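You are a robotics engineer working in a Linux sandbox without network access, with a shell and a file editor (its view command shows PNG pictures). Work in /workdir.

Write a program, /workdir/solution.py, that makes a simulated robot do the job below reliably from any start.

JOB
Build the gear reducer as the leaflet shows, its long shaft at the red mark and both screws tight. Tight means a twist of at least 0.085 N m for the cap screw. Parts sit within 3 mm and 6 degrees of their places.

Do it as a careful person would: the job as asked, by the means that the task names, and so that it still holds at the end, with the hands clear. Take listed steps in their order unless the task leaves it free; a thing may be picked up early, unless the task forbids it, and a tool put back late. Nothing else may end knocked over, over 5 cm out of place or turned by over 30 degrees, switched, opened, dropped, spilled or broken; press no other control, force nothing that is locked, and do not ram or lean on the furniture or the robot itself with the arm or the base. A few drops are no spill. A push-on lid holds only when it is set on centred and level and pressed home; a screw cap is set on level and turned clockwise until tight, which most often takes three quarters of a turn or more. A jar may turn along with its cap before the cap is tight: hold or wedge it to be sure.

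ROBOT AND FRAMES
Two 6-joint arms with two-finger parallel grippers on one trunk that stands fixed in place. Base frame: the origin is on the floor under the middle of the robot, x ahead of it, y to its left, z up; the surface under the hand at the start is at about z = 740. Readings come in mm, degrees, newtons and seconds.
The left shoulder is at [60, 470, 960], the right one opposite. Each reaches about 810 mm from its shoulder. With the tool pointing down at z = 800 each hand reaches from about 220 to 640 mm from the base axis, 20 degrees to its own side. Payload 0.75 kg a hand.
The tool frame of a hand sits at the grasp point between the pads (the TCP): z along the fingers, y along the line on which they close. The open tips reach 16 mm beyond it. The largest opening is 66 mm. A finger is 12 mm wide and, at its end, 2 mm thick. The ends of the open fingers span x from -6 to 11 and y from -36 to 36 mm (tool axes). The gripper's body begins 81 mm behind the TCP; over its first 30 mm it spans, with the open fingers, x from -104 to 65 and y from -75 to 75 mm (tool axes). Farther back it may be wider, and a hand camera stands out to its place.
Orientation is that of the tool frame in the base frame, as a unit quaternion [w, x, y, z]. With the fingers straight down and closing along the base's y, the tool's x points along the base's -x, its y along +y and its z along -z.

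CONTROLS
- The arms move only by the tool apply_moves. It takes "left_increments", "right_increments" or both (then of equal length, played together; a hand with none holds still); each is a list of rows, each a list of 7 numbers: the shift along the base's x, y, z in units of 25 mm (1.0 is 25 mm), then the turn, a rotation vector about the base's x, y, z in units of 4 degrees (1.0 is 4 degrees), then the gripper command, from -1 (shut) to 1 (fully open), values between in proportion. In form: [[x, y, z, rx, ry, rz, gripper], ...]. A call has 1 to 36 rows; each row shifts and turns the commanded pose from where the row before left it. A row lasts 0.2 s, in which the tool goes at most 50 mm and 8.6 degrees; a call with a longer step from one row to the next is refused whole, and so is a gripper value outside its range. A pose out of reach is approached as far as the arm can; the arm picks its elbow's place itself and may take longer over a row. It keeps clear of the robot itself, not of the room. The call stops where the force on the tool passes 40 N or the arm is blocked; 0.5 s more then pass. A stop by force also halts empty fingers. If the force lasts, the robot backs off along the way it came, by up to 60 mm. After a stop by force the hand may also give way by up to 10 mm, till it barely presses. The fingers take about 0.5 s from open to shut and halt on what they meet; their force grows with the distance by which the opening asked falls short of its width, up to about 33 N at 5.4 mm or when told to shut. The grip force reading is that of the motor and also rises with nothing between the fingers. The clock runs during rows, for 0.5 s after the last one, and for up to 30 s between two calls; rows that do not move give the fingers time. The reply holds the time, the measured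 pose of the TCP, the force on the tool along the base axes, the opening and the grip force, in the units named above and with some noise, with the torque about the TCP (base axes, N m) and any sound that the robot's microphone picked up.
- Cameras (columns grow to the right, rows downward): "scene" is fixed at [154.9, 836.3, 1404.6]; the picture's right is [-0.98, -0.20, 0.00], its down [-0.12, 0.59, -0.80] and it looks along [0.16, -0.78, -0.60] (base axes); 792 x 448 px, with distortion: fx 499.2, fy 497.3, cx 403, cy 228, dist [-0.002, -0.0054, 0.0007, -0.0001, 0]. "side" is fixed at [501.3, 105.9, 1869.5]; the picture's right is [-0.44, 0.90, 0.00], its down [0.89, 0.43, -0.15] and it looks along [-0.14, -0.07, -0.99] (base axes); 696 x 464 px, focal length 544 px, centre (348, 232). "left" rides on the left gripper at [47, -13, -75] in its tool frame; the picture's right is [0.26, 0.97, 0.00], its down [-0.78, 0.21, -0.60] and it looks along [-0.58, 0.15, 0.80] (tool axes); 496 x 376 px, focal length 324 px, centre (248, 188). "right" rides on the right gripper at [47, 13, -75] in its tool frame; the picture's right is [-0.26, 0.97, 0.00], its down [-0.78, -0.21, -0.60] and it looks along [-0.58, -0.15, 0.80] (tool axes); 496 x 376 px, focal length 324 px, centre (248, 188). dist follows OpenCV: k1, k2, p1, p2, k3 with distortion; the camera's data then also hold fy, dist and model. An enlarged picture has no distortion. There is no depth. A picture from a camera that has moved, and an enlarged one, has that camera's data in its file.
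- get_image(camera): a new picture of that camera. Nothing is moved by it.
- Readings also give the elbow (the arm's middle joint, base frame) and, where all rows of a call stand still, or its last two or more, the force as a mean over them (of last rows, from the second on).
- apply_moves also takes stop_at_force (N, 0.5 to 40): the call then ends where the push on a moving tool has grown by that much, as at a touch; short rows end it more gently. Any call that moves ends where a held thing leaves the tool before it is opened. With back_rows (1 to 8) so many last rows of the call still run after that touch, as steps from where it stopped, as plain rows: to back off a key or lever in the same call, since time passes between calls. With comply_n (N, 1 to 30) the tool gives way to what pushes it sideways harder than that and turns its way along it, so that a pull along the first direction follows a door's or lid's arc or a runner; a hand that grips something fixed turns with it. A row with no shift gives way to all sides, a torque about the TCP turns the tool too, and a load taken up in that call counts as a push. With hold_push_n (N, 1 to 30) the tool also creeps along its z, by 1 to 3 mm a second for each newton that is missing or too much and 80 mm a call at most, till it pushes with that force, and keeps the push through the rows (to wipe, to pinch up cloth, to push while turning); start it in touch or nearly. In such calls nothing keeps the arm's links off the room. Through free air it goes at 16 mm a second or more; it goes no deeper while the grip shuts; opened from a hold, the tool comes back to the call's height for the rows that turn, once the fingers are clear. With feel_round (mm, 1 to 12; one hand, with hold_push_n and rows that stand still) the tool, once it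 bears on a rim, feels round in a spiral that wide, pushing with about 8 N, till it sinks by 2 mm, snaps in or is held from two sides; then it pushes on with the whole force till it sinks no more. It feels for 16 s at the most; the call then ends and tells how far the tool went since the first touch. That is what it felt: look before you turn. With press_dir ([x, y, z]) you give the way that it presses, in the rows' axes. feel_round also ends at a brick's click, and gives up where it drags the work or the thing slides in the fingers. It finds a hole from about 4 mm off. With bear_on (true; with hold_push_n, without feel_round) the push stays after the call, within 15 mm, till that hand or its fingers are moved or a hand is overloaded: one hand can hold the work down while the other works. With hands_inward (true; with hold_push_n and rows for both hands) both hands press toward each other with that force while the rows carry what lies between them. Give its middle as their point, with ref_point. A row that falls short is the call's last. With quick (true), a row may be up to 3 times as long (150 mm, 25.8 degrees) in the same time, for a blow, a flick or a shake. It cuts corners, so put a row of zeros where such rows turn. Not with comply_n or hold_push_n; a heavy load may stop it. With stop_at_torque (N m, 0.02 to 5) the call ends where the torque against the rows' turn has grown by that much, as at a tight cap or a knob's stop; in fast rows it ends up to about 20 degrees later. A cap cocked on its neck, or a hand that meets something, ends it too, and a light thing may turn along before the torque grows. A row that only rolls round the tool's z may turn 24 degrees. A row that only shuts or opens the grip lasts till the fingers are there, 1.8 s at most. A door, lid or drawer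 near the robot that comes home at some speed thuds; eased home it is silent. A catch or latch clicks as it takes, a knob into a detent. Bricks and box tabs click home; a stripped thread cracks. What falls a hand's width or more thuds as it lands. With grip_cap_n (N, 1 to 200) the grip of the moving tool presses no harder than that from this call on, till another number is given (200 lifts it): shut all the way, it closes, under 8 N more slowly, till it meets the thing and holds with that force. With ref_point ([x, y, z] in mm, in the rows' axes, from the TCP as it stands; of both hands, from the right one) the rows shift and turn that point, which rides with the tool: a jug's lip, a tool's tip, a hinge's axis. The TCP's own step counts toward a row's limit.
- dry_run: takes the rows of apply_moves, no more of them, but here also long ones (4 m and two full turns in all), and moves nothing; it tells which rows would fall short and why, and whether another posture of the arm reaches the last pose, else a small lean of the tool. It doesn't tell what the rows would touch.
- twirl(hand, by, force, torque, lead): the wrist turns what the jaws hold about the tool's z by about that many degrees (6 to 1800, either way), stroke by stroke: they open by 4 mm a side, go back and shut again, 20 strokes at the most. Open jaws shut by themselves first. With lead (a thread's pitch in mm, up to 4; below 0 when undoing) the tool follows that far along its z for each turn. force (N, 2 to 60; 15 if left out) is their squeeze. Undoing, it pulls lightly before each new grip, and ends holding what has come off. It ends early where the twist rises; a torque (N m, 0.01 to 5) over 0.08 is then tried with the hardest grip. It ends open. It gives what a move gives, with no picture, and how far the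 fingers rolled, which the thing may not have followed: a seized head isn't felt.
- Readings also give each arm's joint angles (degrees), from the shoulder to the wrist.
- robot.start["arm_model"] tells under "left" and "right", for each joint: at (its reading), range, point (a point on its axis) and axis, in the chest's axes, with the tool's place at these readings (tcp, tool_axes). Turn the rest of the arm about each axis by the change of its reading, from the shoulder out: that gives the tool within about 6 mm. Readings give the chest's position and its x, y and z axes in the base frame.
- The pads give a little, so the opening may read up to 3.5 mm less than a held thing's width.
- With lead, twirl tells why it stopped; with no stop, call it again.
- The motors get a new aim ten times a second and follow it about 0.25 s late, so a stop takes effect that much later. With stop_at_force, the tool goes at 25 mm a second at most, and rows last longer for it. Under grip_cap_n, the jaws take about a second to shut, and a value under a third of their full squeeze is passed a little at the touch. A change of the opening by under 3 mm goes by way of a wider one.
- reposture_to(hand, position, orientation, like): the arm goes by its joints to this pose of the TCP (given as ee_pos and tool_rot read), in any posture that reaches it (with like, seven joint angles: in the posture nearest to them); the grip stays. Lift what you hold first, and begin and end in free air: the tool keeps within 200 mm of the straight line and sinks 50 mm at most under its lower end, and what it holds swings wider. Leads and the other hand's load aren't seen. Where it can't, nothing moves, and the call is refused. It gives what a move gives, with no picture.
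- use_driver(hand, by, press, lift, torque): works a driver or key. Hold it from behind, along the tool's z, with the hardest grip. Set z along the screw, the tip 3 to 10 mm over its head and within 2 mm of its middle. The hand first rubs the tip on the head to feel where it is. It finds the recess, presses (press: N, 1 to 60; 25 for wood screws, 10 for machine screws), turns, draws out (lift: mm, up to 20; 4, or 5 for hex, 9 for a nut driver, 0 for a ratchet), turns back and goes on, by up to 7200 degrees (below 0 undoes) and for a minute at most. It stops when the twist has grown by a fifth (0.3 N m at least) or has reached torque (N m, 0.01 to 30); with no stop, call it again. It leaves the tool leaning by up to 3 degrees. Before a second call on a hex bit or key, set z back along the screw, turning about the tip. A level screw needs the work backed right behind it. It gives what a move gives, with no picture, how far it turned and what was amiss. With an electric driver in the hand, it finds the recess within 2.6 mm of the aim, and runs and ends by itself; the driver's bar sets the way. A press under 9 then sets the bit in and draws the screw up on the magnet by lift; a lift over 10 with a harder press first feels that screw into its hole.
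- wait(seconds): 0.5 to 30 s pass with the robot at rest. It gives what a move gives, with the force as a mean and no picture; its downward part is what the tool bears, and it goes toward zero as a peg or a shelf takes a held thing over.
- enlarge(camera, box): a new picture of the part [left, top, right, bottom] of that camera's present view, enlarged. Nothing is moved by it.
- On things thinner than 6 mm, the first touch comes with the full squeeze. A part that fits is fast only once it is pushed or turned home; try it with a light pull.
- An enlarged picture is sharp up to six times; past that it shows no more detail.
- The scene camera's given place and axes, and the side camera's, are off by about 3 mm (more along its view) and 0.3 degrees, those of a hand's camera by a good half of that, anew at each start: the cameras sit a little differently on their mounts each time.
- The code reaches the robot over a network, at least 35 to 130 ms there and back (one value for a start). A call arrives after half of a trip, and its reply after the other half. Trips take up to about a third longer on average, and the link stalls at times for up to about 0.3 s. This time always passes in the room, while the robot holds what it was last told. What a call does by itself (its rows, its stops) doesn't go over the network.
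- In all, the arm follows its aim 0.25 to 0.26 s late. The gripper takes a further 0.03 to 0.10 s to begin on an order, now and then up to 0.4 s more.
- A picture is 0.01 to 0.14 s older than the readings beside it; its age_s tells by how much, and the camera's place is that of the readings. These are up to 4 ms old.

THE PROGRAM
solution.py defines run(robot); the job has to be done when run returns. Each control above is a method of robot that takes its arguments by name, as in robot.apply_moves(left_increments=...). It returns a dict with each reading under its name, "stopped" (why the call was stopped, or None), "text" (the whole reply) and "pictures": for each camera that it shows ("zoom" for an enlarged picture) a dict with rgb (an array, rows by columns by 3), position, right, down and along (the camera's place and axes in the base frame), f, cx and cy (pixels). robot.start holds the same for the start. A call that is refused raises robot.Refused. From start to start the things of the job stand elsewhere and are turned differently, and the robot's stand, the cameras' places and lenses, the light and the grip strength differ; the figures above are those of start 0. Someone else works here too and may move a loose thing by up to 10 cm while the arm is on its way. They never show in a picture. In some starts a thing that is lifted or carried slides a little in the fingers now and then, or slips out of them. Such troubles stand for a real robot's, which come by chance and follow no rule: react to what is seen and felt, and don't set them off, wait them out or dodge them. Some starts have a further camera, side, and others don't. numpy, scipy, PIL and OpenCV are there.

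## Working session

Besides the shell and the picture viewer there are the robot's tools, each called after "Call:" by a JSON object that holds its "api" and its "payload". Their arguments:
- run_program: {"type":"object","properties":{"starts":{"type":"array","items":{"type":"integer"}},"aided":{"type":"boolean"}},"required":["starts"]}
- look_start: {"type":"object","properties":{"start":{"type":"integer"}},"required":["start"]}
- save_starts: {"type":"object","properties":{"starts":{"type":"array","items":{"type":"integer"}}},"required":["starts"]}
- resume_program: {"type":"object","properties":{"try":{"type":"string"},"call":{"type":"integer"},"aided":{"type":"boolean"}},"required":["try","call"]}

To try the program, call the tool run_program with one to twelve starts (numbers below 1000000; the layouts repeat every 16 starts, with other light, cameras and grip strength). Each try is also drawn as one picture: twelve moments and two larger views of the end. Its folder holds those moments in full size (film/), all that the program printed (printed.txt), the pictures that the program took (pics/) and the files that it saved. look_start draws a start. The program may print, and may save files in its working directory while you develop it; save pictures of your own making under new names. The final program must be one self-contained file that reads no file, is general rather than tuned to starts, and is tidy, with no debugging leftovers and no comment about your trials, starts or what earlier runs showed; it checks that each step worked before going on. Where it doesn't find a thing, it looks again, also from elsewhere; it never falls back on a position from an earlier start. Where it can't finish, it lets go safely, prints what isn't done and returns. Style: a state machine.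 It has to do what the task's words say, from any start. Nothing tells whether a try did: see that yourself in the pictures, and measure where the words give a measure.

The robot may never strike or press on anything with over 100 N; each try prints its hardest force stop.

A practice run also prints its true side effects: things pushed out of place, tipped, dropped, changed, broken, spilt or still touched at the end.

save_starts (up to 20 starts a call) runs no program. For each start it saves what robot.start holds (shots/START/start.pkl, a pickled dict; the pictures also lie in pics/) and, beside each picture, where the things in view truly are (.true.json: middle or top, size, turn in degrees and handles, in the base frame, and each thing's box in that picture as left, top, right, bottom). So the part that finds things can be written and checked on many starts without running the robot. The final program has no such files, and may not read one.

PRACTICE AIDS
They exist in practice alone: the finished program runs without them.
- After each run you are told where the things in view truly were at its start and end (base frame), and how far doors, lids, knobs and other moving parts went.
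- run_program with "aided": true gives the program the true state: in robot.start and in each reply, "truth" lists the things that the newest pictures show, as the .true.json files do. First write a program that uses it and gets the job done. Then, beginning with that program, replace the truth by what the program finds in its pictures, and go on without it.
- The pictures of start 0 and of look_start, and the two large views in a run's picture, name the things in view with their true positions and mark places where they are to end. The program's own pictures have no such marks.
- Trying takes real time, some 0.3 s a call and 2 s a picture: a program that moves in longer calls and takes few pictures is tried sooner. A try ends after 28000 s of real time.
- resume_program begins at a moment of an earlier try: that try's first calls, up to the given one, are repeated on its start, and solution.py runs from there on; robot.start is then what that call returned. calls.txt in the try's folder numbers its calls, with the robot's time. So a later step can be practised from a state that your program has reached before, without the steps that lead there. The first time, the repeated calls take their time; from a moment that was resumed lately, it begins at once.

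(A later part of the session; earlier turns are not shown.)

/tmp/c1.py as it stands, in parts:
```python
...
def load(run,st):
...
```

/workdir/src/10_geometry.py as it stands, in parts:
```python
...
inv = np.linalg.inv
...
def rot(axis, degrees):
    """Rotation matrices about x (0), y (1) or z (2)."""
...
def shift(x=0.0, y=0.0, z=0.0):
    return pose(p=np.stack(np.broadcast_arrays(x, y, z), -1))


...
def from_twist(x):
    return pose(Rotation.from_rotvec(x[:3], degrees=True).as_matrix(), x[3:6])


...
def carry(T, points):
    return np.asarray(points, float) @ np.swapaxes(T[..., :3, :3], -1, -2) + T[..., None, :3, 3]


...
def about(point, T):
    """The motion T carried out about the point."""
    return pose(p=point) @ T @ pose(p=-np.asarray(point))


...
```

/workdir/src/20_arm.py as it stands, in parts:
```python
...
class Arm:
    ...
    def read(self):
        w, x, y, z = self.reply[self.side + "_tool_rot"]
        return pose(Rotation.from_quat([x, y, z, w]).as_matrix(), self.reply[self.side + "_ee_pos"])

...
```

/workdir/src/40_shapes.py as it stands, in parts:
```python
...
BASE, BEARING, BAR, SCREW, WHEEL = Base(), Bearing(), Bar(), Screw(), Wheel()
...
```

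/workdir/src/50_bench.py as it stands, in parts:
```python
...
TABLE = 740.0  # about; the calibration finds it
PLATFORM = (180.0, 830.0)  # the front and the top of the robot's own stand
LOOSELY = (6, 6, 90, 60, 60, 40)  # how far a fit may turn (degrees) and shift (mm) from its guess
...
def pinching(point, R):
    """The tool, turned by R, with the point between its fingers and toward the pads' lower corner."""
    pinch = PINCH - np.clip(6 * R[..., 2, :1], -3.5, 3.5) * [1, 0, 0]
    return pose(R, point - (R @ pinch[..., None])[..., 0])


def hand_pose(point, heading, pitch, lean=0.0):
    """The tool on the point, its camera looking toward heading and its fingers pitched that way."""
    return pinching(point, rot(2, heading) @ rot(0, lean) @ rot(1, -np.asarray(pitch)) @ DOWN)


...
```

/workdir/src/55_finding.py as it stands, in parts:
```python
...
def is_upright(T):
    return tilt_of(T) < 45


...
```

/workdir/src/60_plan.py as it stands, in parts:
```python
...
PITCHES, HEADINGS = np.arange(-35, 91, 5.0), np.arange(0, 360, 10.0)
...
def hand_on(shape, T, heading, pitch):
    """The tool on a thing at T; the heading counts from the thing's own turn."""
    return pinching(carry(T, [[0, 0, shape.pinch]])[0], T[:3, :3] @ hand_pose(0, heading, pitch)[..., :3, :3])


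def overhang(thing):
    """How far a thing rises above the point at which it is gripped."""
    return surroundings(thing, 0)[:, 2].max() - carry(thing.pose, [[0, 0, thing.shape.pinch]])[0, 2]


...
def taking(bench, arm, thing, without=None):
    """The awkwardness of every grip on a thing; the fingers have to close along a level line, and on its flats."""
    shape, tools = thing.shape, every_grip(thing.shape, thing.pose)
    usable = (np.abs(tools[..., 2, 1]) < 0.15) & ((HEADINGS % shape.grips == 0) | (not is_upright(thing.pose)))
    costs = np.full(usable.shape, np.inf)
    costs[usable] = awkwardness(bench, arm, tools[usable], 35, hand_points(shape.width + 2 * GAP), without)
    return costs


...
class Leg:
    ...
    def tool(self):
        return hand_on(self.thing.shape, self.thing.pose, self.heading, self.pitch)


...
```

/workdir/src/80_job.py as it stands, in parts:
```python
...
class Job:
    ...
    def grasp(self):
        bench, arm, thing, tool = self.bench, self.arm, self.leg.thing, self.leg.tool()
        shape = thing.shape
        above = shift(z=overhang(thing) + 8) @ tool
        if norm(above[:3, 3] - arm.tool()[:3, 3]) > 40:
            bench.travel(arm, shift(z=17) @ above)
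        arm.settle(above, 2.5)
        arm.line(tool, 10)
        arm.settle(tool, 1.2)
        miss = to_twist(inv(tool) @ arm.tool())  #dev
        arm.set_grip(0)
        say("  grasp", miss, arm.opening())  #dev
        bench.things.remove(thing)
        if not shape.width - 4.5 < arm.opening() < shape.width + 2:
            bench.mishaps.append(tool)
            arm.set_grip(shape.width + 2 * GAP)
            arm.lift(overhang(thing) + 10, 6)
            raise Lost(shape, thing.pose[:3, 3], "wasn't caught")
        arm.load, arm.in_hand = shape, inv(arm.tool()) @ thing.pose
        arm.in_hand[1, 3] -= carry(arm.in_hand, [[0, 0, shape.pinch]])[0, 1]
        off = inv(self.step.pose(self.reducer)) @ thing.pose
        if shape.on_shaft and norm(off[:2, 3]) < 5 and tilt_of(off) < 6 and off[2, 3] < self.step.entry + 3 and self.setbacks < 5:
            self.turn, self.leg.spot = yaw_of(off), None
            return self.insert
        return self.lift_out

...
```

View /tmp/a.png

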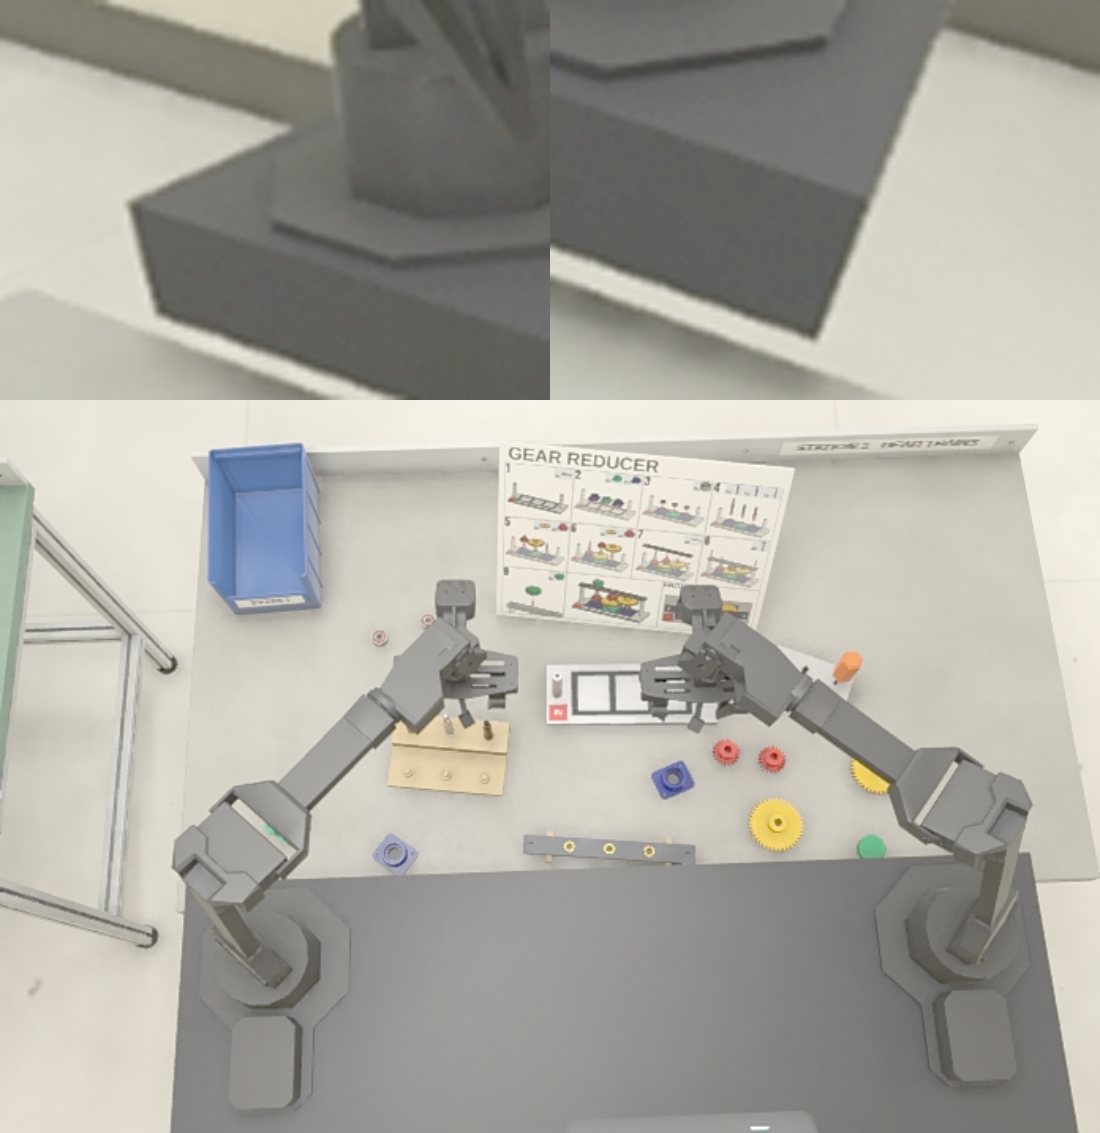

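```bash
cd /workdir; python3 - <<'E'
import json,numpy as np
from scipy.optimize import least_squares
def pr(c,p):
    d=np.array(p)-c['position'];z=d@c['along'];return np.array([d@c['right']/z*c['f']+c['cx'],d@c['down']/z*c.get('fy',c['f'])+c['cy']])
c=json.load(open('shots/6/pics/000_scene.json'));s=json.load(open('shots/6/pics/000_side.json'))
def f(x):
    X,Y,Z,Z0=x
    return np.r_[pr(c,[X,-Y,Z])-[176.2,101],pr(c,[X,Y,Z])-[673,265],pr(c,[X,-Y,Z0])-[181.6,122.6],pr(c,[X,Y,Z0])-[663.6,292.8],pr(s,[X,-Y,Z])-np.array([1030,454])*696/1100]
r=least_squares(f,[170,570,820,750]);print(r.x,r.fun.round(1))
E
```

```text
[170.29375028 604.40914978 830.82406648 768.65299295] [-1.7 -0.4  0.3 -0.2 -1.5  0.3 -0.6 -0.1 -1.2  2.3]
```

```bash
cd /workdir; cat > dev/sub.py <<'E'
def sub(p,*pairs):
    s=open(p).read()
    for a,b in pairs:
        assert s.count(a)==1,(p,a,s.count(a));s=s.replace(a,b)
    open(p,'w').write(s)
def part(p,a,b):
    s=open(p).read();i=s.index(a);return s[i:s.index(b,i)]
E
python3 - <<'E'
exec(open('dev/sub.py').read())
sub('src/50_bench.py',("PLATFORM = (180.0, 830.0)","PLATFORM = (174.0, 830.0)"))
sub('src/60_plan.py',("    return pinching(carry(T, [[0, 0, shape.pinch]])[0], T[:3, :3] @ hand_pose(0, heading, pitch)[..., :3, :3])",
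"""    point = carry(T, [[0, 0, shape.pinch]])[0]
    lean = np.clip(PLATFORM[0] + 55 - point[0], 0, 14) if shape is BAR else 0.0  # away from the robot's stand
    return pinching(point, rot(1, lean) @ T[:3, :3] @ hand_pose(0, heading, pitch)[..., :3, :3])"""),
(part('src/60_plan.py','    usable = (np.abs(tools','    costs = np.full(usable'),"""    usable = np.abs(tools[..., 2, 1]) < (0.25 if shape is BAR else 0.15)
    usable &= (HEADINGS % shape.grips == 0) | (not is_upright(thing.pose))
"""),
('''def overhang(thing):''','''def squared(shape, in_hand):
    """A pose in the tool frame, after the closing fingers have set the thing square and in their middle."""
    point, axis = carry(in_hand, [[0, 0, shape.pinch]])[0], in_hand[:3, 2]
    return shift(y=-point[1]) @ about(point, from_twist(np.r_[np.degrees(np.cross(axis, axis * [1, 0, 1])), 0, 0, 0])) @ in_hand


def overhang(thing):'''))
sub('src/80_job.py',("""        arm.load, arm.in_hand = shape, inv(arm.tool()) @ thing.pose
        arm.in_hand[1, 3] -= carry(arm.in_hand, [[0, 0, shape.pinch]])[0, 1]
""","""        arm.load, arm.in_hand = shape, squared(shape, inv(arm.tool()) @ thing.pose)
"""))
E
(OMP_NUM_THREADS=1 python3 dev/stub.py 6 | tail -5; grep "leg bridge" /tmp/x_start6/log.txt & OMP_NUM_THREADS=1 python3 dev/planall.py 6 10 13; wait); dev/mk.sh dev/t_full.py
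```

```text
The reducer is built and both screws are tight.
sim 1222.4000000001072 calls 754 cpu 49.07042479515076
===== leg bridge bar right 1.61 pitch 5.0 180.0 [219. -5. 752.] False
L6 (18) | hou r20:3 | hou l-10:6>r15:2 | hou l-10:6>r5:1 | bea l15:3 | bea l5:4>r10:1 | bea l10:5>r0:1 | sha l15:1 | sha l0:4>r10:1 | sha l0:3>r0:0 | gea r15:4 | gea r5:3 | gea r5:2 | gea r0:1 | bar r5:2 | ? | ? | T l p0 280deg | T r p0 280deg | whe r25:8  15s
L10 (18) | hou l0:1 | hou l0:1 | hou l15:4 | bea l0:0 | bea l10:1 | bea l-15:6 | sha l0:0 | sha l0:0 | sha l10:1 | gea r5:5>l0:1 | gea r5:5>l0:1 | gea r5:5>l0:1 | gea r15:4 | bar l0:0 | ? | ? | T l p0 280deg | T r p0 280deg | whe r0:3>l0:0  16s
L13 (18) | hou l0:1 | hou l0:1 | hou l10:1 | bea l0:0 | bea l0:0 | bea l15:3 | sha l0:0 | sha l0:0 | sha l5:1 | gea r35:10 | gea r20:4 | gea r20:4 | gea r5:2 | bar l0:1 | ? | ? | T l p0 280deg | T r p0 280deg | whe l30:5  10s
```

Call:
{"api": "run_program", "payload": {"starts": [160,161,163,164,165,166,168,170,171,172,174,175], "aided": true}}

```text
start 160: the program ran to its end; ended at 1481 s after 852 calls; force stops 0; side effects: none; picture: runs/023_start160/film.png
truly, at the start (base frame, mm): reducer base middle [397.0, 48.0, 786.0], turned -92.0 degrees; flanged housing middle [269.0, 377.0, 751.0], turned 168.0 degrees; ball bearing middle [337.0, 408.0, 746.0], turned -133.0 degrees; long shaft middle [476.0, 334.0, 795.0], turned -95.0 degrees; flanged housing middle [241.0, 300.0, 750.0], turned 171.0 degrees; ball bearing middle [492.0, 135.0, 746.0], turned -131.0 degrees; short shaft middle [470.0, 275.0, 786.0], turned -95.0 degrees; flanged housing middle [331.0, 263.0, 751.0], turned 75.0 degrees; ball bearing middle [486.0, 191.0, 746.0], turned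 55.0 degrees; stepped shaft middle [481.0, 394.0, 786.0], turned -95.0 degrees; small gear middle [280.0, -126.0, 751.0], turned -110.0 degrees; large gear middle [266.0, -237.0, 751.0], turned 5.0 degrees; small gear middle [424.0, -252.0, 751.0], turned -36.0 degrees; large gear middle [327.0, -361.0, 751.0], turned 73.0 degrees; bridge bar middle [280.0, 49.0, 757.0], turned -97.0 degrees; hand wheel middle [535.0, -365.0, 751.0], turned 106.0 degrees
truly, at the end (base frame, mm): reducer base middle [397.0, 47.0, 786.0], turned -92.0 degrees; flanged housing middle [395.0, -12.0, 765.0], turned -2.0 degrees; ball bearing middle [398.0, 48.0, 774.0], turned -179.0 degrees; long shaft middle [400.0, 107.0, 813.0], turned -160.0 degrees; flanged housing middle [398.0, 48.0, 764.0], turned 178.0 degrees; ball bearing middle [396.0, -12.0, 774.0], turned -153.0 degrees; short shaft middle [398.0, 48.0, 804.0], turned -132.0 degrees; flanged housing middle [400.0, 107.0, 765.0], turned -2.0 degrees; ball bearing middle [400.0, 107.0, 774.0], turned 32.0 degrees; stepped shaft middle [396.0, -12.0, 804.0], turned -171.0 degrees; small gear middle [400.0, 107.0, 794.0], turned -97.0 degrees; large gear middle [398.0, 48.0, 794.0], turned 111.0 degrees; small gear middle [397.0, 48.0, 816.0], turned 48.0 degrees; large gear middle [396.0, -12.0, 816.0], turned 69.0 degrees; bridge bar middle [398.0, 48.0, 837.0], turned -92.0 degrees; hand wheel middle [400.0, 107.0, 859.0], turned 135.0 degrees
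The reducer is built and both screws are tight.

start 161: the program ran to its end; ended at 511 s after 297 calls; force stops 0; side effects: none; picture: runs/023_start161/film.png
truly, at the start (base frame, mm): reducer base middle [565.0, 29.0, 786.0], turned 90.0 degrees; flanged housing middle [442.0, 368.0, 751.0], turned -48.0 degrees; ball bearing middle [367.0, 218.0, 746.0], turned -102.0 degrees; long shaft middle [620.0, 324.0, 795.0], turned -96.0 degrees; flanged housing middle [347.0, 442.0, 750.0], turned 46.0 degrees; ball bearing middle [549.0, 500.0, 746.0], turned -101.0 degrees; short shaft middle [613.0, 264.0, 786.0], turned -96.0 degrees; flanged housing middle [478.0, 226.0, 751.0], turned -88.0 degrees; ball bearing middle [588.0, 399.0, 754.0], turned 70.0 degrees; stepped shaft middle [626.0, 383.0, 786.0], turned -96.0 degrees; small gear middle [514.0, -163.0, 751.0], turned -58.0 degrees; large gear middle [363.0, -219.0, 751.0], turned 3.0 degrees; small gear middle [473.0, -261.0, 751.0], turned 31.0 degrees; large gear middle [433.0, -389.0, 751.0], turned -115.0 degrees; bridge bar middle [393.0, -26.0, 757.0], turned -93.0 degrees; hand wheel middle [650.0, -474.0, 751.0], turned 131.0 degrees
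truly, at the end (base frame, mm): reducer base middle [565.0, 29.0, 786.0], turned 90.0 degrees; flanged housing middle [565.0, 89.0, 765.0], turned 180.0 degrees; ball bearing middle [367.0, 218.0, 746.0], turned -102.0 degrees; long shaft middle [620.0, 324.0, 795.0], turned -96.0 degrees; flanged housing middle [565.0, 29.0, 764.0], turned 0.0 degrees; ball bearing middle [564.0, -30.0, 774.0], turned 157.0 degrees; short shaft middle [613.0, 264.0, 786.0], turned -96.0 degrees; flanged housing middle [565.0, -31.0, 765.0], turned 180.0 degrees; ball bearing middle [588.0, 399.0, 754.0], turned 70.0 degrees; stepped shaft middle [626.0, 383.0, 786.0], turned -96.0 degrees; small gear middle [514.0, -163.0, 751.0], turned -58.0 degrees; large gear middle [363.0, -219.0, 751.0], turned 3.0 degrees; small gear middle [473.0, -261.0, 751.0], turned 31.0 degrees; large gear middle [433.0, -389.0, 751.0], turned -115.0 degrees; bridge bar middle [393.0, -26.0, 757.0], turned -93.0 degrees; hand wheel middle [650.0, -474.0, 751.0], turned 131.0 degrees
Giving up: the bearing wasn't caught
Not done: seating a bearing, -60 mm along the base and 15 more

start 163: the program ran to its end; ended at 1675 s after 1092 calls; force stops 0; side effects: none; picture: runs/023_start163/film.png
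truly, at the start (base frame, mm): reducer base middle [522.0, -6.0, 786.0], turned -104.0 degrees; flanged housing middle [333.0, 271.0, 751.0], turned 170.0 degrees; ball bearing middle [392.0, 208.0, 746.0], turned -99.0 degrees; long shaft middle [548.0, 247.0, 795.0], turned -90.0 degrees; flanged housing middle [494.0, 412.0, 750.0], turned 77.0 degrees; ball bearing middle [297.0, 383.0, 746.0], turned -24.0 degrees; short shaft middle [547.0, 187.0, 786.0], turned -90.0 degrees; flanged housing middle [355.0, 129.0, 751.0], turned -80.0 degrees; ball bearing middle [416.0, 285.0, 746.0], turned 105.0 degrees; stepped shaft middle [548.0, 307.0, 786.0], turned -90.0 degrees; small gear middle [435.0, -223.0, 751.0], turned -123.0 degrees; large gear middle [313.0, -284.0, 751.0], turned 8.0 degrees; small gear middle [439.0, -327.0, 751.0], turned -150.0 degrees; large gear middle [343.0, -436.0, 751.0], turned 82.0 degrees; bridge bar middle [345.0, -87.0, 757.0], turned -86.0 degrees; hand wheel middle [508.0, -438.0, 751.0], turned 77.0 degrees
truly, at the end (base frame, mm): reducer base middle [523.0, -5.0, 786.0], turned -104.0 degrees; flanged housing middle [508.0, -63.0, 765.0], turned 166.0 degrees; ball bearing middle [537.0, 53.0, 774.0], turned -142.0 degrees; long shaft middle [537.0, 53.0, 813.0], turned -132.0 degrees; flanged housing middle [523.0, -5.0, 764.0], turned -14.0 degrees; ball bearing middle [508.0, -63.0, 774.0], turned -49.0 degrees; short shaft middle [547.0, 187.0, 786.0], turned -90.0 degrees; flanged housing middle [537.0, 53.0, 765.0], turned -14.0 degrees; ball bearing middle [523.0, -4.0, 774.0], turned 119.0 degrees; stepped shaft middle [548.0, 307.0, 786.0], turned -90.0 degrees; small gear middle [435.0, -223.0, 751.0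], turned -123.0 degrees; large gear middle [313.0, -284.0, 751.0], turned 8.0 degrees; small gear middle [439.0, -327.0, 751.0], turned -150.0 degrees; large gear middle [343.0, -436.0, 751.0], turned 82.0 degrees; bridge bar middle [345.0, -87.0, 757.0], turned -86.0 degrees; hand wheel middle [508.0, -438.0, 751.0], turned 77.0 degrees
Giving up: not found: short shaft
Not done: seating a short shaft, +0 mm along the base and 11 more

start 164: the program ran to its end; ended at 2318 s after 1319 calls; force stops 0; side effects: none; picture: runs/023_start164/film.png
truly, at the start (base frame, mm): reducer base middle [556.0, 66.0, 786.0], turned -70.0 degrees; flanged housing middle [368.0, 412.0, 751.0], turned 166.0 degrees; ball bearing middle [436.0, 90.0, 746.0], turned 0.0 degrees; long shaft middle [575.0, 350.0, 795.0], turned -90.0 degrees; flanged housing middle [667.0, 465.0, 750.0], turned 14.0 degrees; ball bearing middle [706.0, 221.0, 746.0], turned 84.0 degrees; short shaft middle [575.0, 290.0, 786.0], turned -90.0 degrees; flanged housing middle [413.0, 271.0, 751.0], turned -12.0 degrees; ball bearing middle [413.0, 350.0, 746.0], turned 165.0 degrees; stepped shaft middle [575.0, 410.0, 786.0], turned -90.0 degrees; small gear middle [507.0, -167.0, 751.0], turned -41.0 degrees; large gear middle [391.0, -185.0, 751.0], turned -77.0 degrees; small gear middle [455.0, -291.0, 751.0], turned -77.0 degrees; large gear middle [429.0, -394.0, 751.0], turned -54.0 degrees; bridge bar middle [375.0, 56.0, 757.0], turned -96.0 degrees; hand wheel middle [552.0, -328.0, 751.0], turned -153.0 degrees
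truly, at the end (base frame, mm): reducer base middle [550.0, 60.0, 786.0], turned -74.0 degrees; flanged housing middle [567.0, 3.0, 765.0], turned -163.0 degrees; ball bearing middle [534.0, 118.0, 774.0], turned -11.0 degrees; long shaft middle [534.0, 117.0, 813.0], turned -132.0 degrees; flanged housing middle [550.0, 60.0, 764.0], turned 16.0 degrees; ball bearing middle [567.0, 2.0, 774.0], turned 62.0 degrees; short shaft middle [550.0, 60.0, 804.0], turned -101.0 degrees; flanged housing middle [533.0, 118.0, 765.0], turned 17.0 degrees; ball bearing middle [550.0, 60.0, 774.0], turned -158.0 degrees; small gear middle [550.0, 60.0, 816.0], turned -41.0 degrees; large gear middle [550.0, 60.0, 794.0], turned -41.0 degrees; small gear middle [534.0, 117.0, 794.0], turned -75.0 degrees; large gear middle [567.0, 2.0, 816.0], turned -77.0 degrees; bridge bar middle [550.0, 60.0, 837.0], turned -74.0 degrees; hand wheel middle [552.0, -328.0, 751.0], turned -153.0 degrees; cap screw middle [517.0, 173.0, 827.0], turned 6.0 degrees
Not done: seating a hand wheel, -60 mm along the base and 0 more

start 165: the program ran to its end; ended at 646 s after 376 calls; force stops 0; side effects: none; picture: runs/023_start165/film.png
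truly, at the start (base frame, mm): reducer base middle [530.0, 35.0, 786.0], turned -75.0 degrees; flanged housing middle [357.0, 308.0, 751.0], turned 108.0 degrees; ball bearing middle [321.0, 77.0, 746.0], turned -121.0 degrees; long shaft middle [571.0, 291.0, 795.0], turned -87.0 degrees; flanged housing middle [457.0, 483.0, 750.0], turned -110.0 degrees; ball bearing middle [375.0, 429.0, 746.0], turned -164.0 degrees; short shaft middle [574.0, 231.0, 786.0], turned -87.0 degrees; flanged housing middle [383.0, 189.0, 751.0], turned -173.0 degrees; ball bearing middle [632.0, 317.0, 746.0], turned 17.0 degrees; stepped shaft middle [568.0, 351.0, 786.0], turned -87.0 degrees; small gear middle [505.0, -204.0, 751.0], turned -80.0 degrees; large gear middle [373.0, -221.0, 751.0], turned -50.0 degrees; small gear middle [504.0, -305.0, 751.0], turned -43.0 degrees; large gear middle [495.0, -507.0, 751.0], turned -58.0 degrees; bridge bar middle [397.0, 1.0, 757.0], turned -87.0 degrees; hand wheel middle [340.0, -327.0, 751.0], turned -91.0 degrees
truly, at the end (base frame, mm): reducer base middle [530.0, 35.0, 786.0], turned -75.0 degrees; flanged housing middle [374.0, 249.0, 751.0], turned 120.0 degrees; ball bearing middle [321.0, 77.0, 746.0], turned -121.0 degrees; flanged housing middle [530.0, 35.0, 764.0], turned -165.0 degrees; ball bearing middle [375.0, 429.0, 746.0], turned -164.0 degrees; short shaft middle [574.0, 231.0, 786.0], turned -87.0 degrees; flanged housing middle [514.0, 93.0, 765.0], turned -165.0 degrees; ball bearing middle [632.0, 317.0, 746.0], turned 17.0 degrees; stepped shaft middle [568.0, 351.0, 786.0], turned -87.0 degrees; small gear middle [505.0, -204.0, 751.0], turned -80.0 degrees; large gear middle [373.0, -221.0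, 751.0], turned -50.0 degrees; small gear middle [504.0, -305.0, 751.0], turned -43.0 degrees; large gear middle [495.0, -507.0, 751.0], turned -58.0 degrees; bridge bar middle [397.0, 1.0, 757.0], turned -87.0 degrees; hand wheel middle [340.0, -327.0, 751.0], turned -91.0 degrees; hex driver middle [600.0, -348.0, 806.0], turned -89.0 degrees
Giving up: the left hand met something on its way
Not done: seating a blue housing, +60 mm along the base and 16 more

start 166: the program ran to its end; ended at 992 s after 582 calls; force stops 0; side effects: none; picture: runs/023_start166/film.png
truly, at the start (base frame, mm): reducer base middle [469.0, -54.0, 786.0], turned -92.0 degrees; flanged housing middle [225.0, 320.0, 751.0], turned 53.0 degrees; ball bearing middle [516.0, 256.0, 746.0], turned 74.0 degrees; long shaft middle [412.0, 232.0, 795.0], turned -97.0 degrees; flanged housing middle [278.0, 486.0, 750.0], turned 56.0 degrees; ball bearing middle [608.0, 268.0, 746.0], turned -48.0 degrees; short shaft middle [404.0, 172.0, 786.0], turned -97.0 degrees; flanged housing middle [328.0, -111.0, 751.0], turned 112.0 degrees; ball bearing middle [582.0, 346.0, 746.0], turned -92.0 degrees; stepped shaft middle [420.0, 291.0, 786.0], turned -97.0 degrees; small gear middle [369.0, -198.0, 751.0], turned 173.0 degrees; large gear middle [250.0, -264.0, 751.0], turned -114.0 degrees; small gear middle [354.0, -268.0, 751.0], turned -43.0 degrees; large gear middle [335.0, -431.0, 751.0], turned 8.0 degrees; bridge bar middle [219.0, -5.0, 757.0], turned -96.0 degrees; hand wheel middle [205.0, -402.0, 751.0], turned -53.0 degrees
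truly, at the end (base frame, mm): reducer base middle [470.0, -54.0, 786.0], turned -92.0 degrees; flanged housing middle [468.0, -114.0, 765.0], turned -2.0 degrees; ball bearing middle [469.0, -54.0, 774.0], turned 38.0 degrees; long shaft middle [412.0, 232.0, 795.0], turned -97.0 degrees; flanged housing middle [469.0, -54.0, 764.0], turned -2.0 degrees; ball bearing middle [323.0, -99.0, 746.0], turned -99.0 degrees; short shaft middle [404.0, 172.0, 786.0], turned -97.0 degrees; flanged housing middle [472.0, 5.0, 765.0], turned 178.0 degrees; ball bearing middle [472.0, 5.0, 774.0], turned -158.0 degrees; stepped shaft middle [420.0, 291.0, 786.0], turned -97.0 degrees; small gear middle [369.0, -198.0, 751.0], turned 173.0 degrees; large gear middle [250.0, -264.0, 751.0], turned -114.0 degrees; small gear middle [354.0, -268.0, 751.0], turned -43.0 degrees; large gear middle [335.0, -431.0, 751.0], turned 8.0 degrees; bridge bar middle [219.0, -5.0, 757.0], turned -96.0 degrees; hand wheel middle [205.0, -402.0, 751.0], turned -53.0 degrees
Giving up: the right hand met something on its way
Not done: seating a bearing, +0 mm along the base and 14 more

start 168: the program ran to its end; ended at 1299 s after 742 calls; force stops 0; side effects: none; picture: runs/023_start168/film.png
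truly, at the start (base frame, mm): reducer base middle [488.0, 41.0, 786.0], turned -94.0 degrees; flanged housing middle [364.0, 438.0, 751.0], turned 70.0 degrees; ball bearing middle [304.0, 338.0, 746.0], turned 110.0 degrees; long shaft middle [542.0, 387.0, 795.0], turned -89.0 degrees; flanged housing middle [283.0, 446.0, 750.0], turned -92.0 degrees; ball bearing middle [598.0, 171.0, 746.0], turned 8.0 degrees; short shaft middle [543.0, 327.0, 786.0], turned -89.0 degrees; flanged housing middle [398.0, 339.0, 751.0], turned -74.0 degrees; ball bearing middle [561.0, 253.0, 746.0], turned -78.0 degrees; stepped shaft middle [541.0, 447.0, 786.0], turned -89.0 degrees; small gear middle [508.0, -194.0, 751.0], turned -91.0 degrees; large gear middle [335.0, -140.0, 751.0], turned -41.0 degrees; small gear middle [355.0, -244.0, 751.0], turned -27.0 degrees; large gear middle [391.0, -426.0, 751.0], turned -113.0 degrees; bridge bar middle [317.0, 67.0, 757.0], turned -90.0 degrees; hand wheel middle [573.0, -364.0, 751.0], turned 97.0 degrees
truly, at the end (base frame, mm): reducer base middle [488.0, 41.0, 786.0], turned -94.0 degrees; flanged housing middle [493.0, 101.0, 765.0], turned -4.0 degrees; ball bearing middle [483.0, -19.0, 774.0], turned 8.0 degrees; long shaft middle [493.0, 101.0, 813.0], turned -140.0 degrees; flanged housing middle [487.0, 41.0, 764.0], turned -4.0 degrees; ball bearing middle [487.0, 41.0, 774.0], turned -5.0 degrees; short shaft middle [487.0, 41.0, 805.0], turned -128.0 degrees; flanged housing middle [483.0, -19.0, 765.0], turned 176.0 degrees; ball bearing middle [493.0, 101.0, 774.0], turned -72.0 degrees; stepped shaft middle [483.0, -19.0, 804.0], turned -146.0 degrees; small gear middle [487.0, 41.0, 816.0], turned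 -128.0 degrees; large gear middle [487.0, 41.0, 794.0], turned 52.0 degrees; small gear middle [493.0, 101.0, 794.0], turned -22.0 degrees; large gear middle [483.0, -19.0, 816.0], turned -146.0 degrees; bridge bar middle [488.0, 41.0, 837.0], turned -95.0 degrees; hand wheel middle [573.0, -364.0, 751.0], turned 97.0 degrees
Giving up: the screw can't be reached
Not done: seating a screw, +118 mm along the base and 3 more

start 170: the program ran to its end; ended at 1608 s after 1176 calls; force stops 0; side effects: none; picture: runs/023_start170/film.png
truly, at the start (base frame, mm): reducer base middle [436.0, 84.0, 786.0], turned -82.0 degrees; flanged housing middle [286.0, 361.0, 751.0], turned -14.0 degrees; ball bearing middle [326.0, 266.0, 746.0], turned -75.0 degrees; long shaft middle [475.0, 350.0, 795.0], turned -90.0 degrees; flanged housing middle [563.0, 437.0, 750.0], turned 20.0 degrees; ball bearing middle [259.0, 520.0, 746.0], turned 65.0 degrees; short shaft middle [475.0, 290.0, 786.0], turned -90.0 degrees; flanged housing middle [254.0, 249.0, 751.0], turned -155.0 degrees; ball bearing middle [546.0, 156.0, 746.0], turned 109.0 degrees; stepped shaft middle [475.0, 410.0, 786.0], turned -90.0 degrees; small gear middle [405.0, -102.0, 751.0], turned -62.0 degrees; large gear middle [302.0, -176.0, 751.0], turned 169.0 degrees; small gear middle [445.0, -261.0, 751.0], turned -92.0 degrees; large gear middle [295.0, -295.0, 751.0], turned -16.0 degrees; bridge bar middle [248.0, 41.0, 757.0], turned -87.0 degrees; hand wheel middle [365.0, -438.0, 751.0], turned 134.0 degrees
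truly, at the end (base frame, mm): reducer base middle [436.0, 84.0, 786.0], turned -82.0 degrees; flanged housing middle [427.0, 144.0, 765.0], turned 8.0 degrees; ball bearing middle [326.0, 267.0, 746.0], turned -76.0 degrees; long shaft middle [473.0, 350.0, 795.0], turned -84.0 degrees; flanged housing middle [563.0, 437.0, 750.0], turned 20.0 degrees; ball bearing middle [259.0, 520.0, 746.0], turned 65.0 degrees; short shaft middle [474.0, 290.0, 786.0], turned -90.0 degrees; flanged housing middle [253.0, 249.0, 751.0], turned -155.0 degrees; ball bearing middle [427.0, 144.0, 774.0], turned 87.0 degrees; stepped shaft middle [474.0, 410.0, 786.0], turned -90.0 degrees; small gear middle [406.0, -103.0, 751.0], turned -62.0 degrees; large gear middle [302.0, -176.0, 751.0], turned 169.0 degrees; small gear middle [427.0, 144.0, 791.0], turned -52.0 degrees; large gear middle [295.0, -295.0, 751.0], turned -16.0 degrees; bridge bar middle [248.0, 41.0, 757.0], turned -87.0 degrees; hand wheel middle [365.0, -438.0, 751.0], turned 134.0 degrees
Giving up: not found: long shaft
Not done: seating a long shaft, -60 mm along the base and 0 more

start 171: the program ran to its end; ended at 924 s after 570 calls; force stops 0; side effects: none; picture: runs/023_start171/film.png
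truly, at the start (base frame, mm): reducer base middle [416.0, -136.0, 786.0], turned -90.0 degrees; flanged housing middle [499.0, 330.0, 751.0], turned -18.0 degrees; ball bearing middle [523.0, 49.0, 746.0], turned 12.0 degrees; long shaft middle [412.0, 139.0, 795.0], turned -110.0 degrees; flanged housing middle [245.0, 182.0, 750.0], turned -24.0 degrees; ball bearing middle [529.0, -15.0, 746.0], turned -60.0 degrees; short shaft middle [391.0, 83.0, 786.0], turned -110.0 degrees; flanged housing middle [588.0, 190.0, 751.0], turned 47.0 degrees; ball bearing middle [221.0, 44.0, 746.0], turned 177.0 degrees; stepped shaft middle [432.0, 196.0, 786.0], turned -110.0 degrees; small gear middle [482.0, -339.0, 751.0], turned -46.0 degrees; large gear middle [261.0, -369.0, 751.0], turned -178.0 degrees; small gear middle [410.0, -435.0, 751.0], turned 24.0 degrees; large gear middle [316.0, -517.0, 751.0], turned 76.0 degrees; bridge bar middle [272.0, -148.0, 757.0], turned -103.0 degrees; hand wheel middle [469.0, -600.0, 751.0], turned -124.0 degrees
truly, at the end (base frame, mm): reducer base middle [416.0, -136.0, 786.0], turned -90.0 degrees; flanged housing middle [499.0, 330.0, 751.0], turned -18.0 degrees; ball bearing middle [523.0, 49.0, 746.0], turned 12.0 degrees; long shaft middle [416.0, -75.0, 813.0], turned -74.0 degrees; flanged housing middle [245.0, 182.0, 750.0], turned -24.0 degrees; ball bearing middle [529.0, -15.0, 746.0], turned -60.0 degrees; short shaft middle [391.0, 84.0, 786.0], turned -110.0 degrees; flanged housing middle [416.0, -75.0, 765.0], turned 0.0 degrees; ball bearing middle [416.0, -75.0, 774.0], turned 53.0 degrees; stepped shaft middle [432.0, 196.0, 786.0], turned -110.0 degrees; small gear middle [482.0, -339.0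, 751.0], turned -46.0 degrees; large gear middle [261.0, -369.0, 751.0], turned -178.0 degrees; small gear middle [410.0, -435.0, 751.0], turned 24.0 degrees; large gear middle [316.0, -517.0, 751.0], turned 76.0 degrees; bridge bar middle [418.0, -135.0, 837.0], turned -90.0 degrees; hand wheel middle [417.0, -75.0, 859.0], turned -14.0 degrees
Giving up: the screw can't be reached
Not done: seating a screw, +118 mm along the base and 0 more

start 172: the program ran to its end; ended at 2309 s after 1640 calls; force stops 0; side effects: none; picture: runs/023_start172/film.png
truly, at the start (base frame, mm): reducer base middle [454.0, -19.0, 786.0], turned 74.0 degrees; flanged housing middle [328.0, 262.0, 751.0], turned -147.0 degrees; ball bearing middle [474.0, 393.0, 746.0], turned -74.0 degrees; long shaft middle [475.0, 250.0, 795.0], turned -90.0 degrees; flanged housing middle [583.0, 283.0, 750.0], turned -57.0 degrees; ball bearing middle [311.0, 350.0, 746.0], turned -34.0 degrees; short shaft middle [475.0, 190.0, 786.0], turned -90.0 degrees; flanged housing middle [298.0, 154.0, 751.0], turned -126.0 degrees; ball bearing middle [253.0, 275.0, 746.0], turned 21.0 degrees; stepped shaft middle [475.0, 310.0, 786.0], turned -90.0 degrees; small gear middle [432.0, -221.0, 751.0], turned -99.0 degrees; large gear middle [299.0, -258.0, 751.0], turned -107.0 degrees; small gear middle [412.0, -329.0, 751.0], turned -55.0 degrees; large gear middle [252.0, -422.0, 751.0], turned -171.0 degrees; bridge bar middle [291.0, -56.0, 757.0], turned -96.0 degrees; hand wheel middle [360.0, -485.0, 751.0], turned 17.0 degrees
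truly, at the end (base frame, mm): reducer base middle [454.0, -19.0, 786.0], turned 74.0 degrees; flanged housing middle [322.0, 249.0, 751.0], turned -90.0 degrees; ball bearing middle [455.0, -20.0, 774.0], turned -79.0 degrees; long shaft middle [474.0, 250.0, 795.0], turned -90.0 degrees; flanged housing middle [455.0, -20.0, 764.0], turned -16.0 degrees; ball bearing middle [421.0, 94.0, 753.0], turned 69.0 degrees; short shaft middle [474.0, 190.0, 786.0], turned -67.0 degrees; flanged housing middle [299.0, 152.0, 751.0], turned 160.0 degrees; ball bearing middle [253.0, 275.0, 746.0], turned 21.0 degrees; stepped shaft middle [474.0, 310.0, 786.0], turned -87.0 degrees; small gear middle [432.0, -221.0, 751.0], turned -99.0 degrees; large gear middle [298.0, -256.0, 751.0], turned -107.0 degrees; small gear middle [412.0, -329.0, 751.0], turned -55.0 degrees; large gear middle [470.0, 25.0, 779.0], turned 108.0 degrees; bridge bar middle [291.0, -56.0, 757.0], turned -96.0 degrees; hand wheel middle [360.0, -485.0, 751.0], turned 17.0 degrees
Giving up: not found: short shaft
Giving up: the large gear doesn't sit in its place
Giving up: the left hand met something on its way
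Giving up: the bearing isn't where it was
Giving up: the stepped shaft slipped from the fingers
Not done: seating a short shaft, +0 mm along the base and 4 more

start 174: the program ran to its end; ended at 712 s after 406 calls; force stops 0; side effects: none; picture: runs/023_start174/film.png
truly, at the start (base frame, mm): reducer base middle [528.0, 3.0, 786.0], turned 88.0 degrees; flanged housing middle [365.0, 289.0, 751.0], turned -173.0 degrees; ball bearing middle [400.0, 173.0, 746.0], turned 73.0 degrees; long shaft middle [532.0, 248.0, 795.0], turned -89.0 degrees; flanged housing middle [331.0, 188.0, 750.0], turned -64.0 degrees; ball bearing middle [459.0, 287.0, 754.0], turned -101.0 degrees; short shaft middle [534.0, 188.0, 786.0], turned -89.0 degrees; flanged housing middle [547.0, 427.0, 751.0], turned -79.0 degrees; ball bearing middle [339.0, 368.0, 746.0], turned 76.0 degrees; stepped shaft middle [531.0, 308.0, 786.0], turned -89.0 degrees; small gear middle [490.0, -324.0, 751.0], turned 179.0 degrees; large gear middle [360.0, -246.0, 751.0], turned -79.0 degrees; small gear middle [486.0, -416.0, 751.0], turned 8.0 degrees; large gear middle [308.0, -459.0, 751.0], turned -107.0 degrees; bridge bar middle [382.0, -36.0, 757.0], turned -64.0 degrees; hand wheel middle [512.0, -484.0, 751.0], turned 26.0 degrees
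truly, at the end (base frame, mm): reducer base middle [528.0, 3.0, 786.0], turned 88.0 degrees; flanged housing middle [530.0, 62.0, 765.0], turned 178.0 degrees; ball bearing middle [526.0, -57.0, 774.0], turned 98.0 degrees; long shaft middle [532.0, 248.0, 795.0], turned -89.0 degrees; flanged housing middle [528.0, 3.0, 764.0], turned -2.0 degrees; ball bearing middle [527.0, 3.0, 774.0], turned -86.0 degrees; short shaft middle [534.0, 188.0, 786.0], turned -89.0 degrees; flanged housing middle [526.0, -57.0, 765.0], turned 178.0 degrees; ball bearing middle [339.0, 368.0, 746.0], turned 76.0 degrees; stepped shaft middle [531.0, 308.0, 786.0], turned -89.0 degrees; small gear middle [490.0, -324.0, 751.0], turned 179.0 degrees; large gear middle [360.0, -246.0, 751.0], turned -79.0 degrees; small gear middle [486.0, -416.0, 751.0], turned 8.0 degrees; large gear middle [308.0, -459.0, 751.0], turned -107.0 degrees; bridge bar middle [382.0, -36.0, 757.0], turned -64.0 degrees; hand wheel middle [512.0, -484.0, 751.0], turned 26.0 degrees
Giving up: the bearing can't be reached
Not done: seating a bearing, +0 mm along the base and 14 more

start 175: the program ran to its end; ended at 2320 s after 1310 calls; force stops 0; side effects: none; picture: runs/023_start175/film.png
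truly, at the start (base frame, mm): reducer base middle [527.0, -44.0, 786.0], turned -86.0 degrees; flanged housing middle [377.0, 298.0, 751.0], turned 25.0 degrees; ball bearing middle [613.0, 161.0, 746.0], turned 29.0 degrees; long shaft middle [529.0, 261.0, 795.0], turned -91.0 degrees; flanged housing middle [625.0, 373.0, 750.0], turned 10.0 degrees; ball bearing middle [290.0, 146.0, 746.0], turned 160.0 degrees; short shaft middle [528.0, 201.0, 786.0], turned -91.0 degrees; flanged housing middle [388.0, 158.0, 751.0], turned 176.0 degrees; ball bearing middle [307.0, 370.0, 746.0], turned 61.0 degrees; stepped shaft middle [531.0, 321.0, 786.0], turned -91.0 degrees; small gear middle [512.0, -232.0, 751.0], turned -165.0 degrees; large gear middle [345.0, -280.0, 751.0], turned -72.0 degrees; small gear middle [509.0, -307.0, 751.0], turned -53.0 degrees; large gear middle [350.0, -476.0, 751.0], turned 42.0 degrees; bridge bar middle [332.0, -56.0, 757.0], turned -90.0 degrees; hand wheel middle [561.0, -405.0, 751.0], turned 72.0 degrees
truly, at the end (base frame, mm): reducer base middle [526.0, -41.0, 786.0], turned -84.0 degrees; flanged housing middle [532.0, -100.0, 765.0], turned 6.0 degrees; ball bearing middle [527.0, -41.0, 774.0], turned 36.0 degrees; long shaft middle [520.0, 19.0, 813.0], turned -130.0 degrees; flanged housing middle [526.0, -41.0, 764.0], turned 6.0 degrees; ball bearing middle [520.0, 19.0, 774.0], turned 148.0 degrees; short shaft middle [527.0, -41.0, 804.0], turned -165.0 degrees; flanged housing middle [520.0, 19.0, 765.0], turned -174.0 degrees; stepped shaft middle [533.0, -100.0, 804.0], turned -166.0 degrees; small gear middle [520.0, 19.0, 794.0], turned -131.0 degrees; large gear middle [527.0, -41.0, 794.0],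 turned -46.0 degrees; small gear middle [527.0, -41.0, 816.0], turned 14.0 degrees; large gear middle [533.0, -100.0, 816.0], turned 133.0 degrees; bridge bar middle [527.0, -41.0, 837.0], turned -84.0 degrees; hand wheel middle [561.0, -405.0, 751.0], turned 72.0 degrees; cap screw middle [537.0, -158.0, 833.0], turned 111.0 degrees
Not done: tightening the screw -118 mm along the base and 2 more
```

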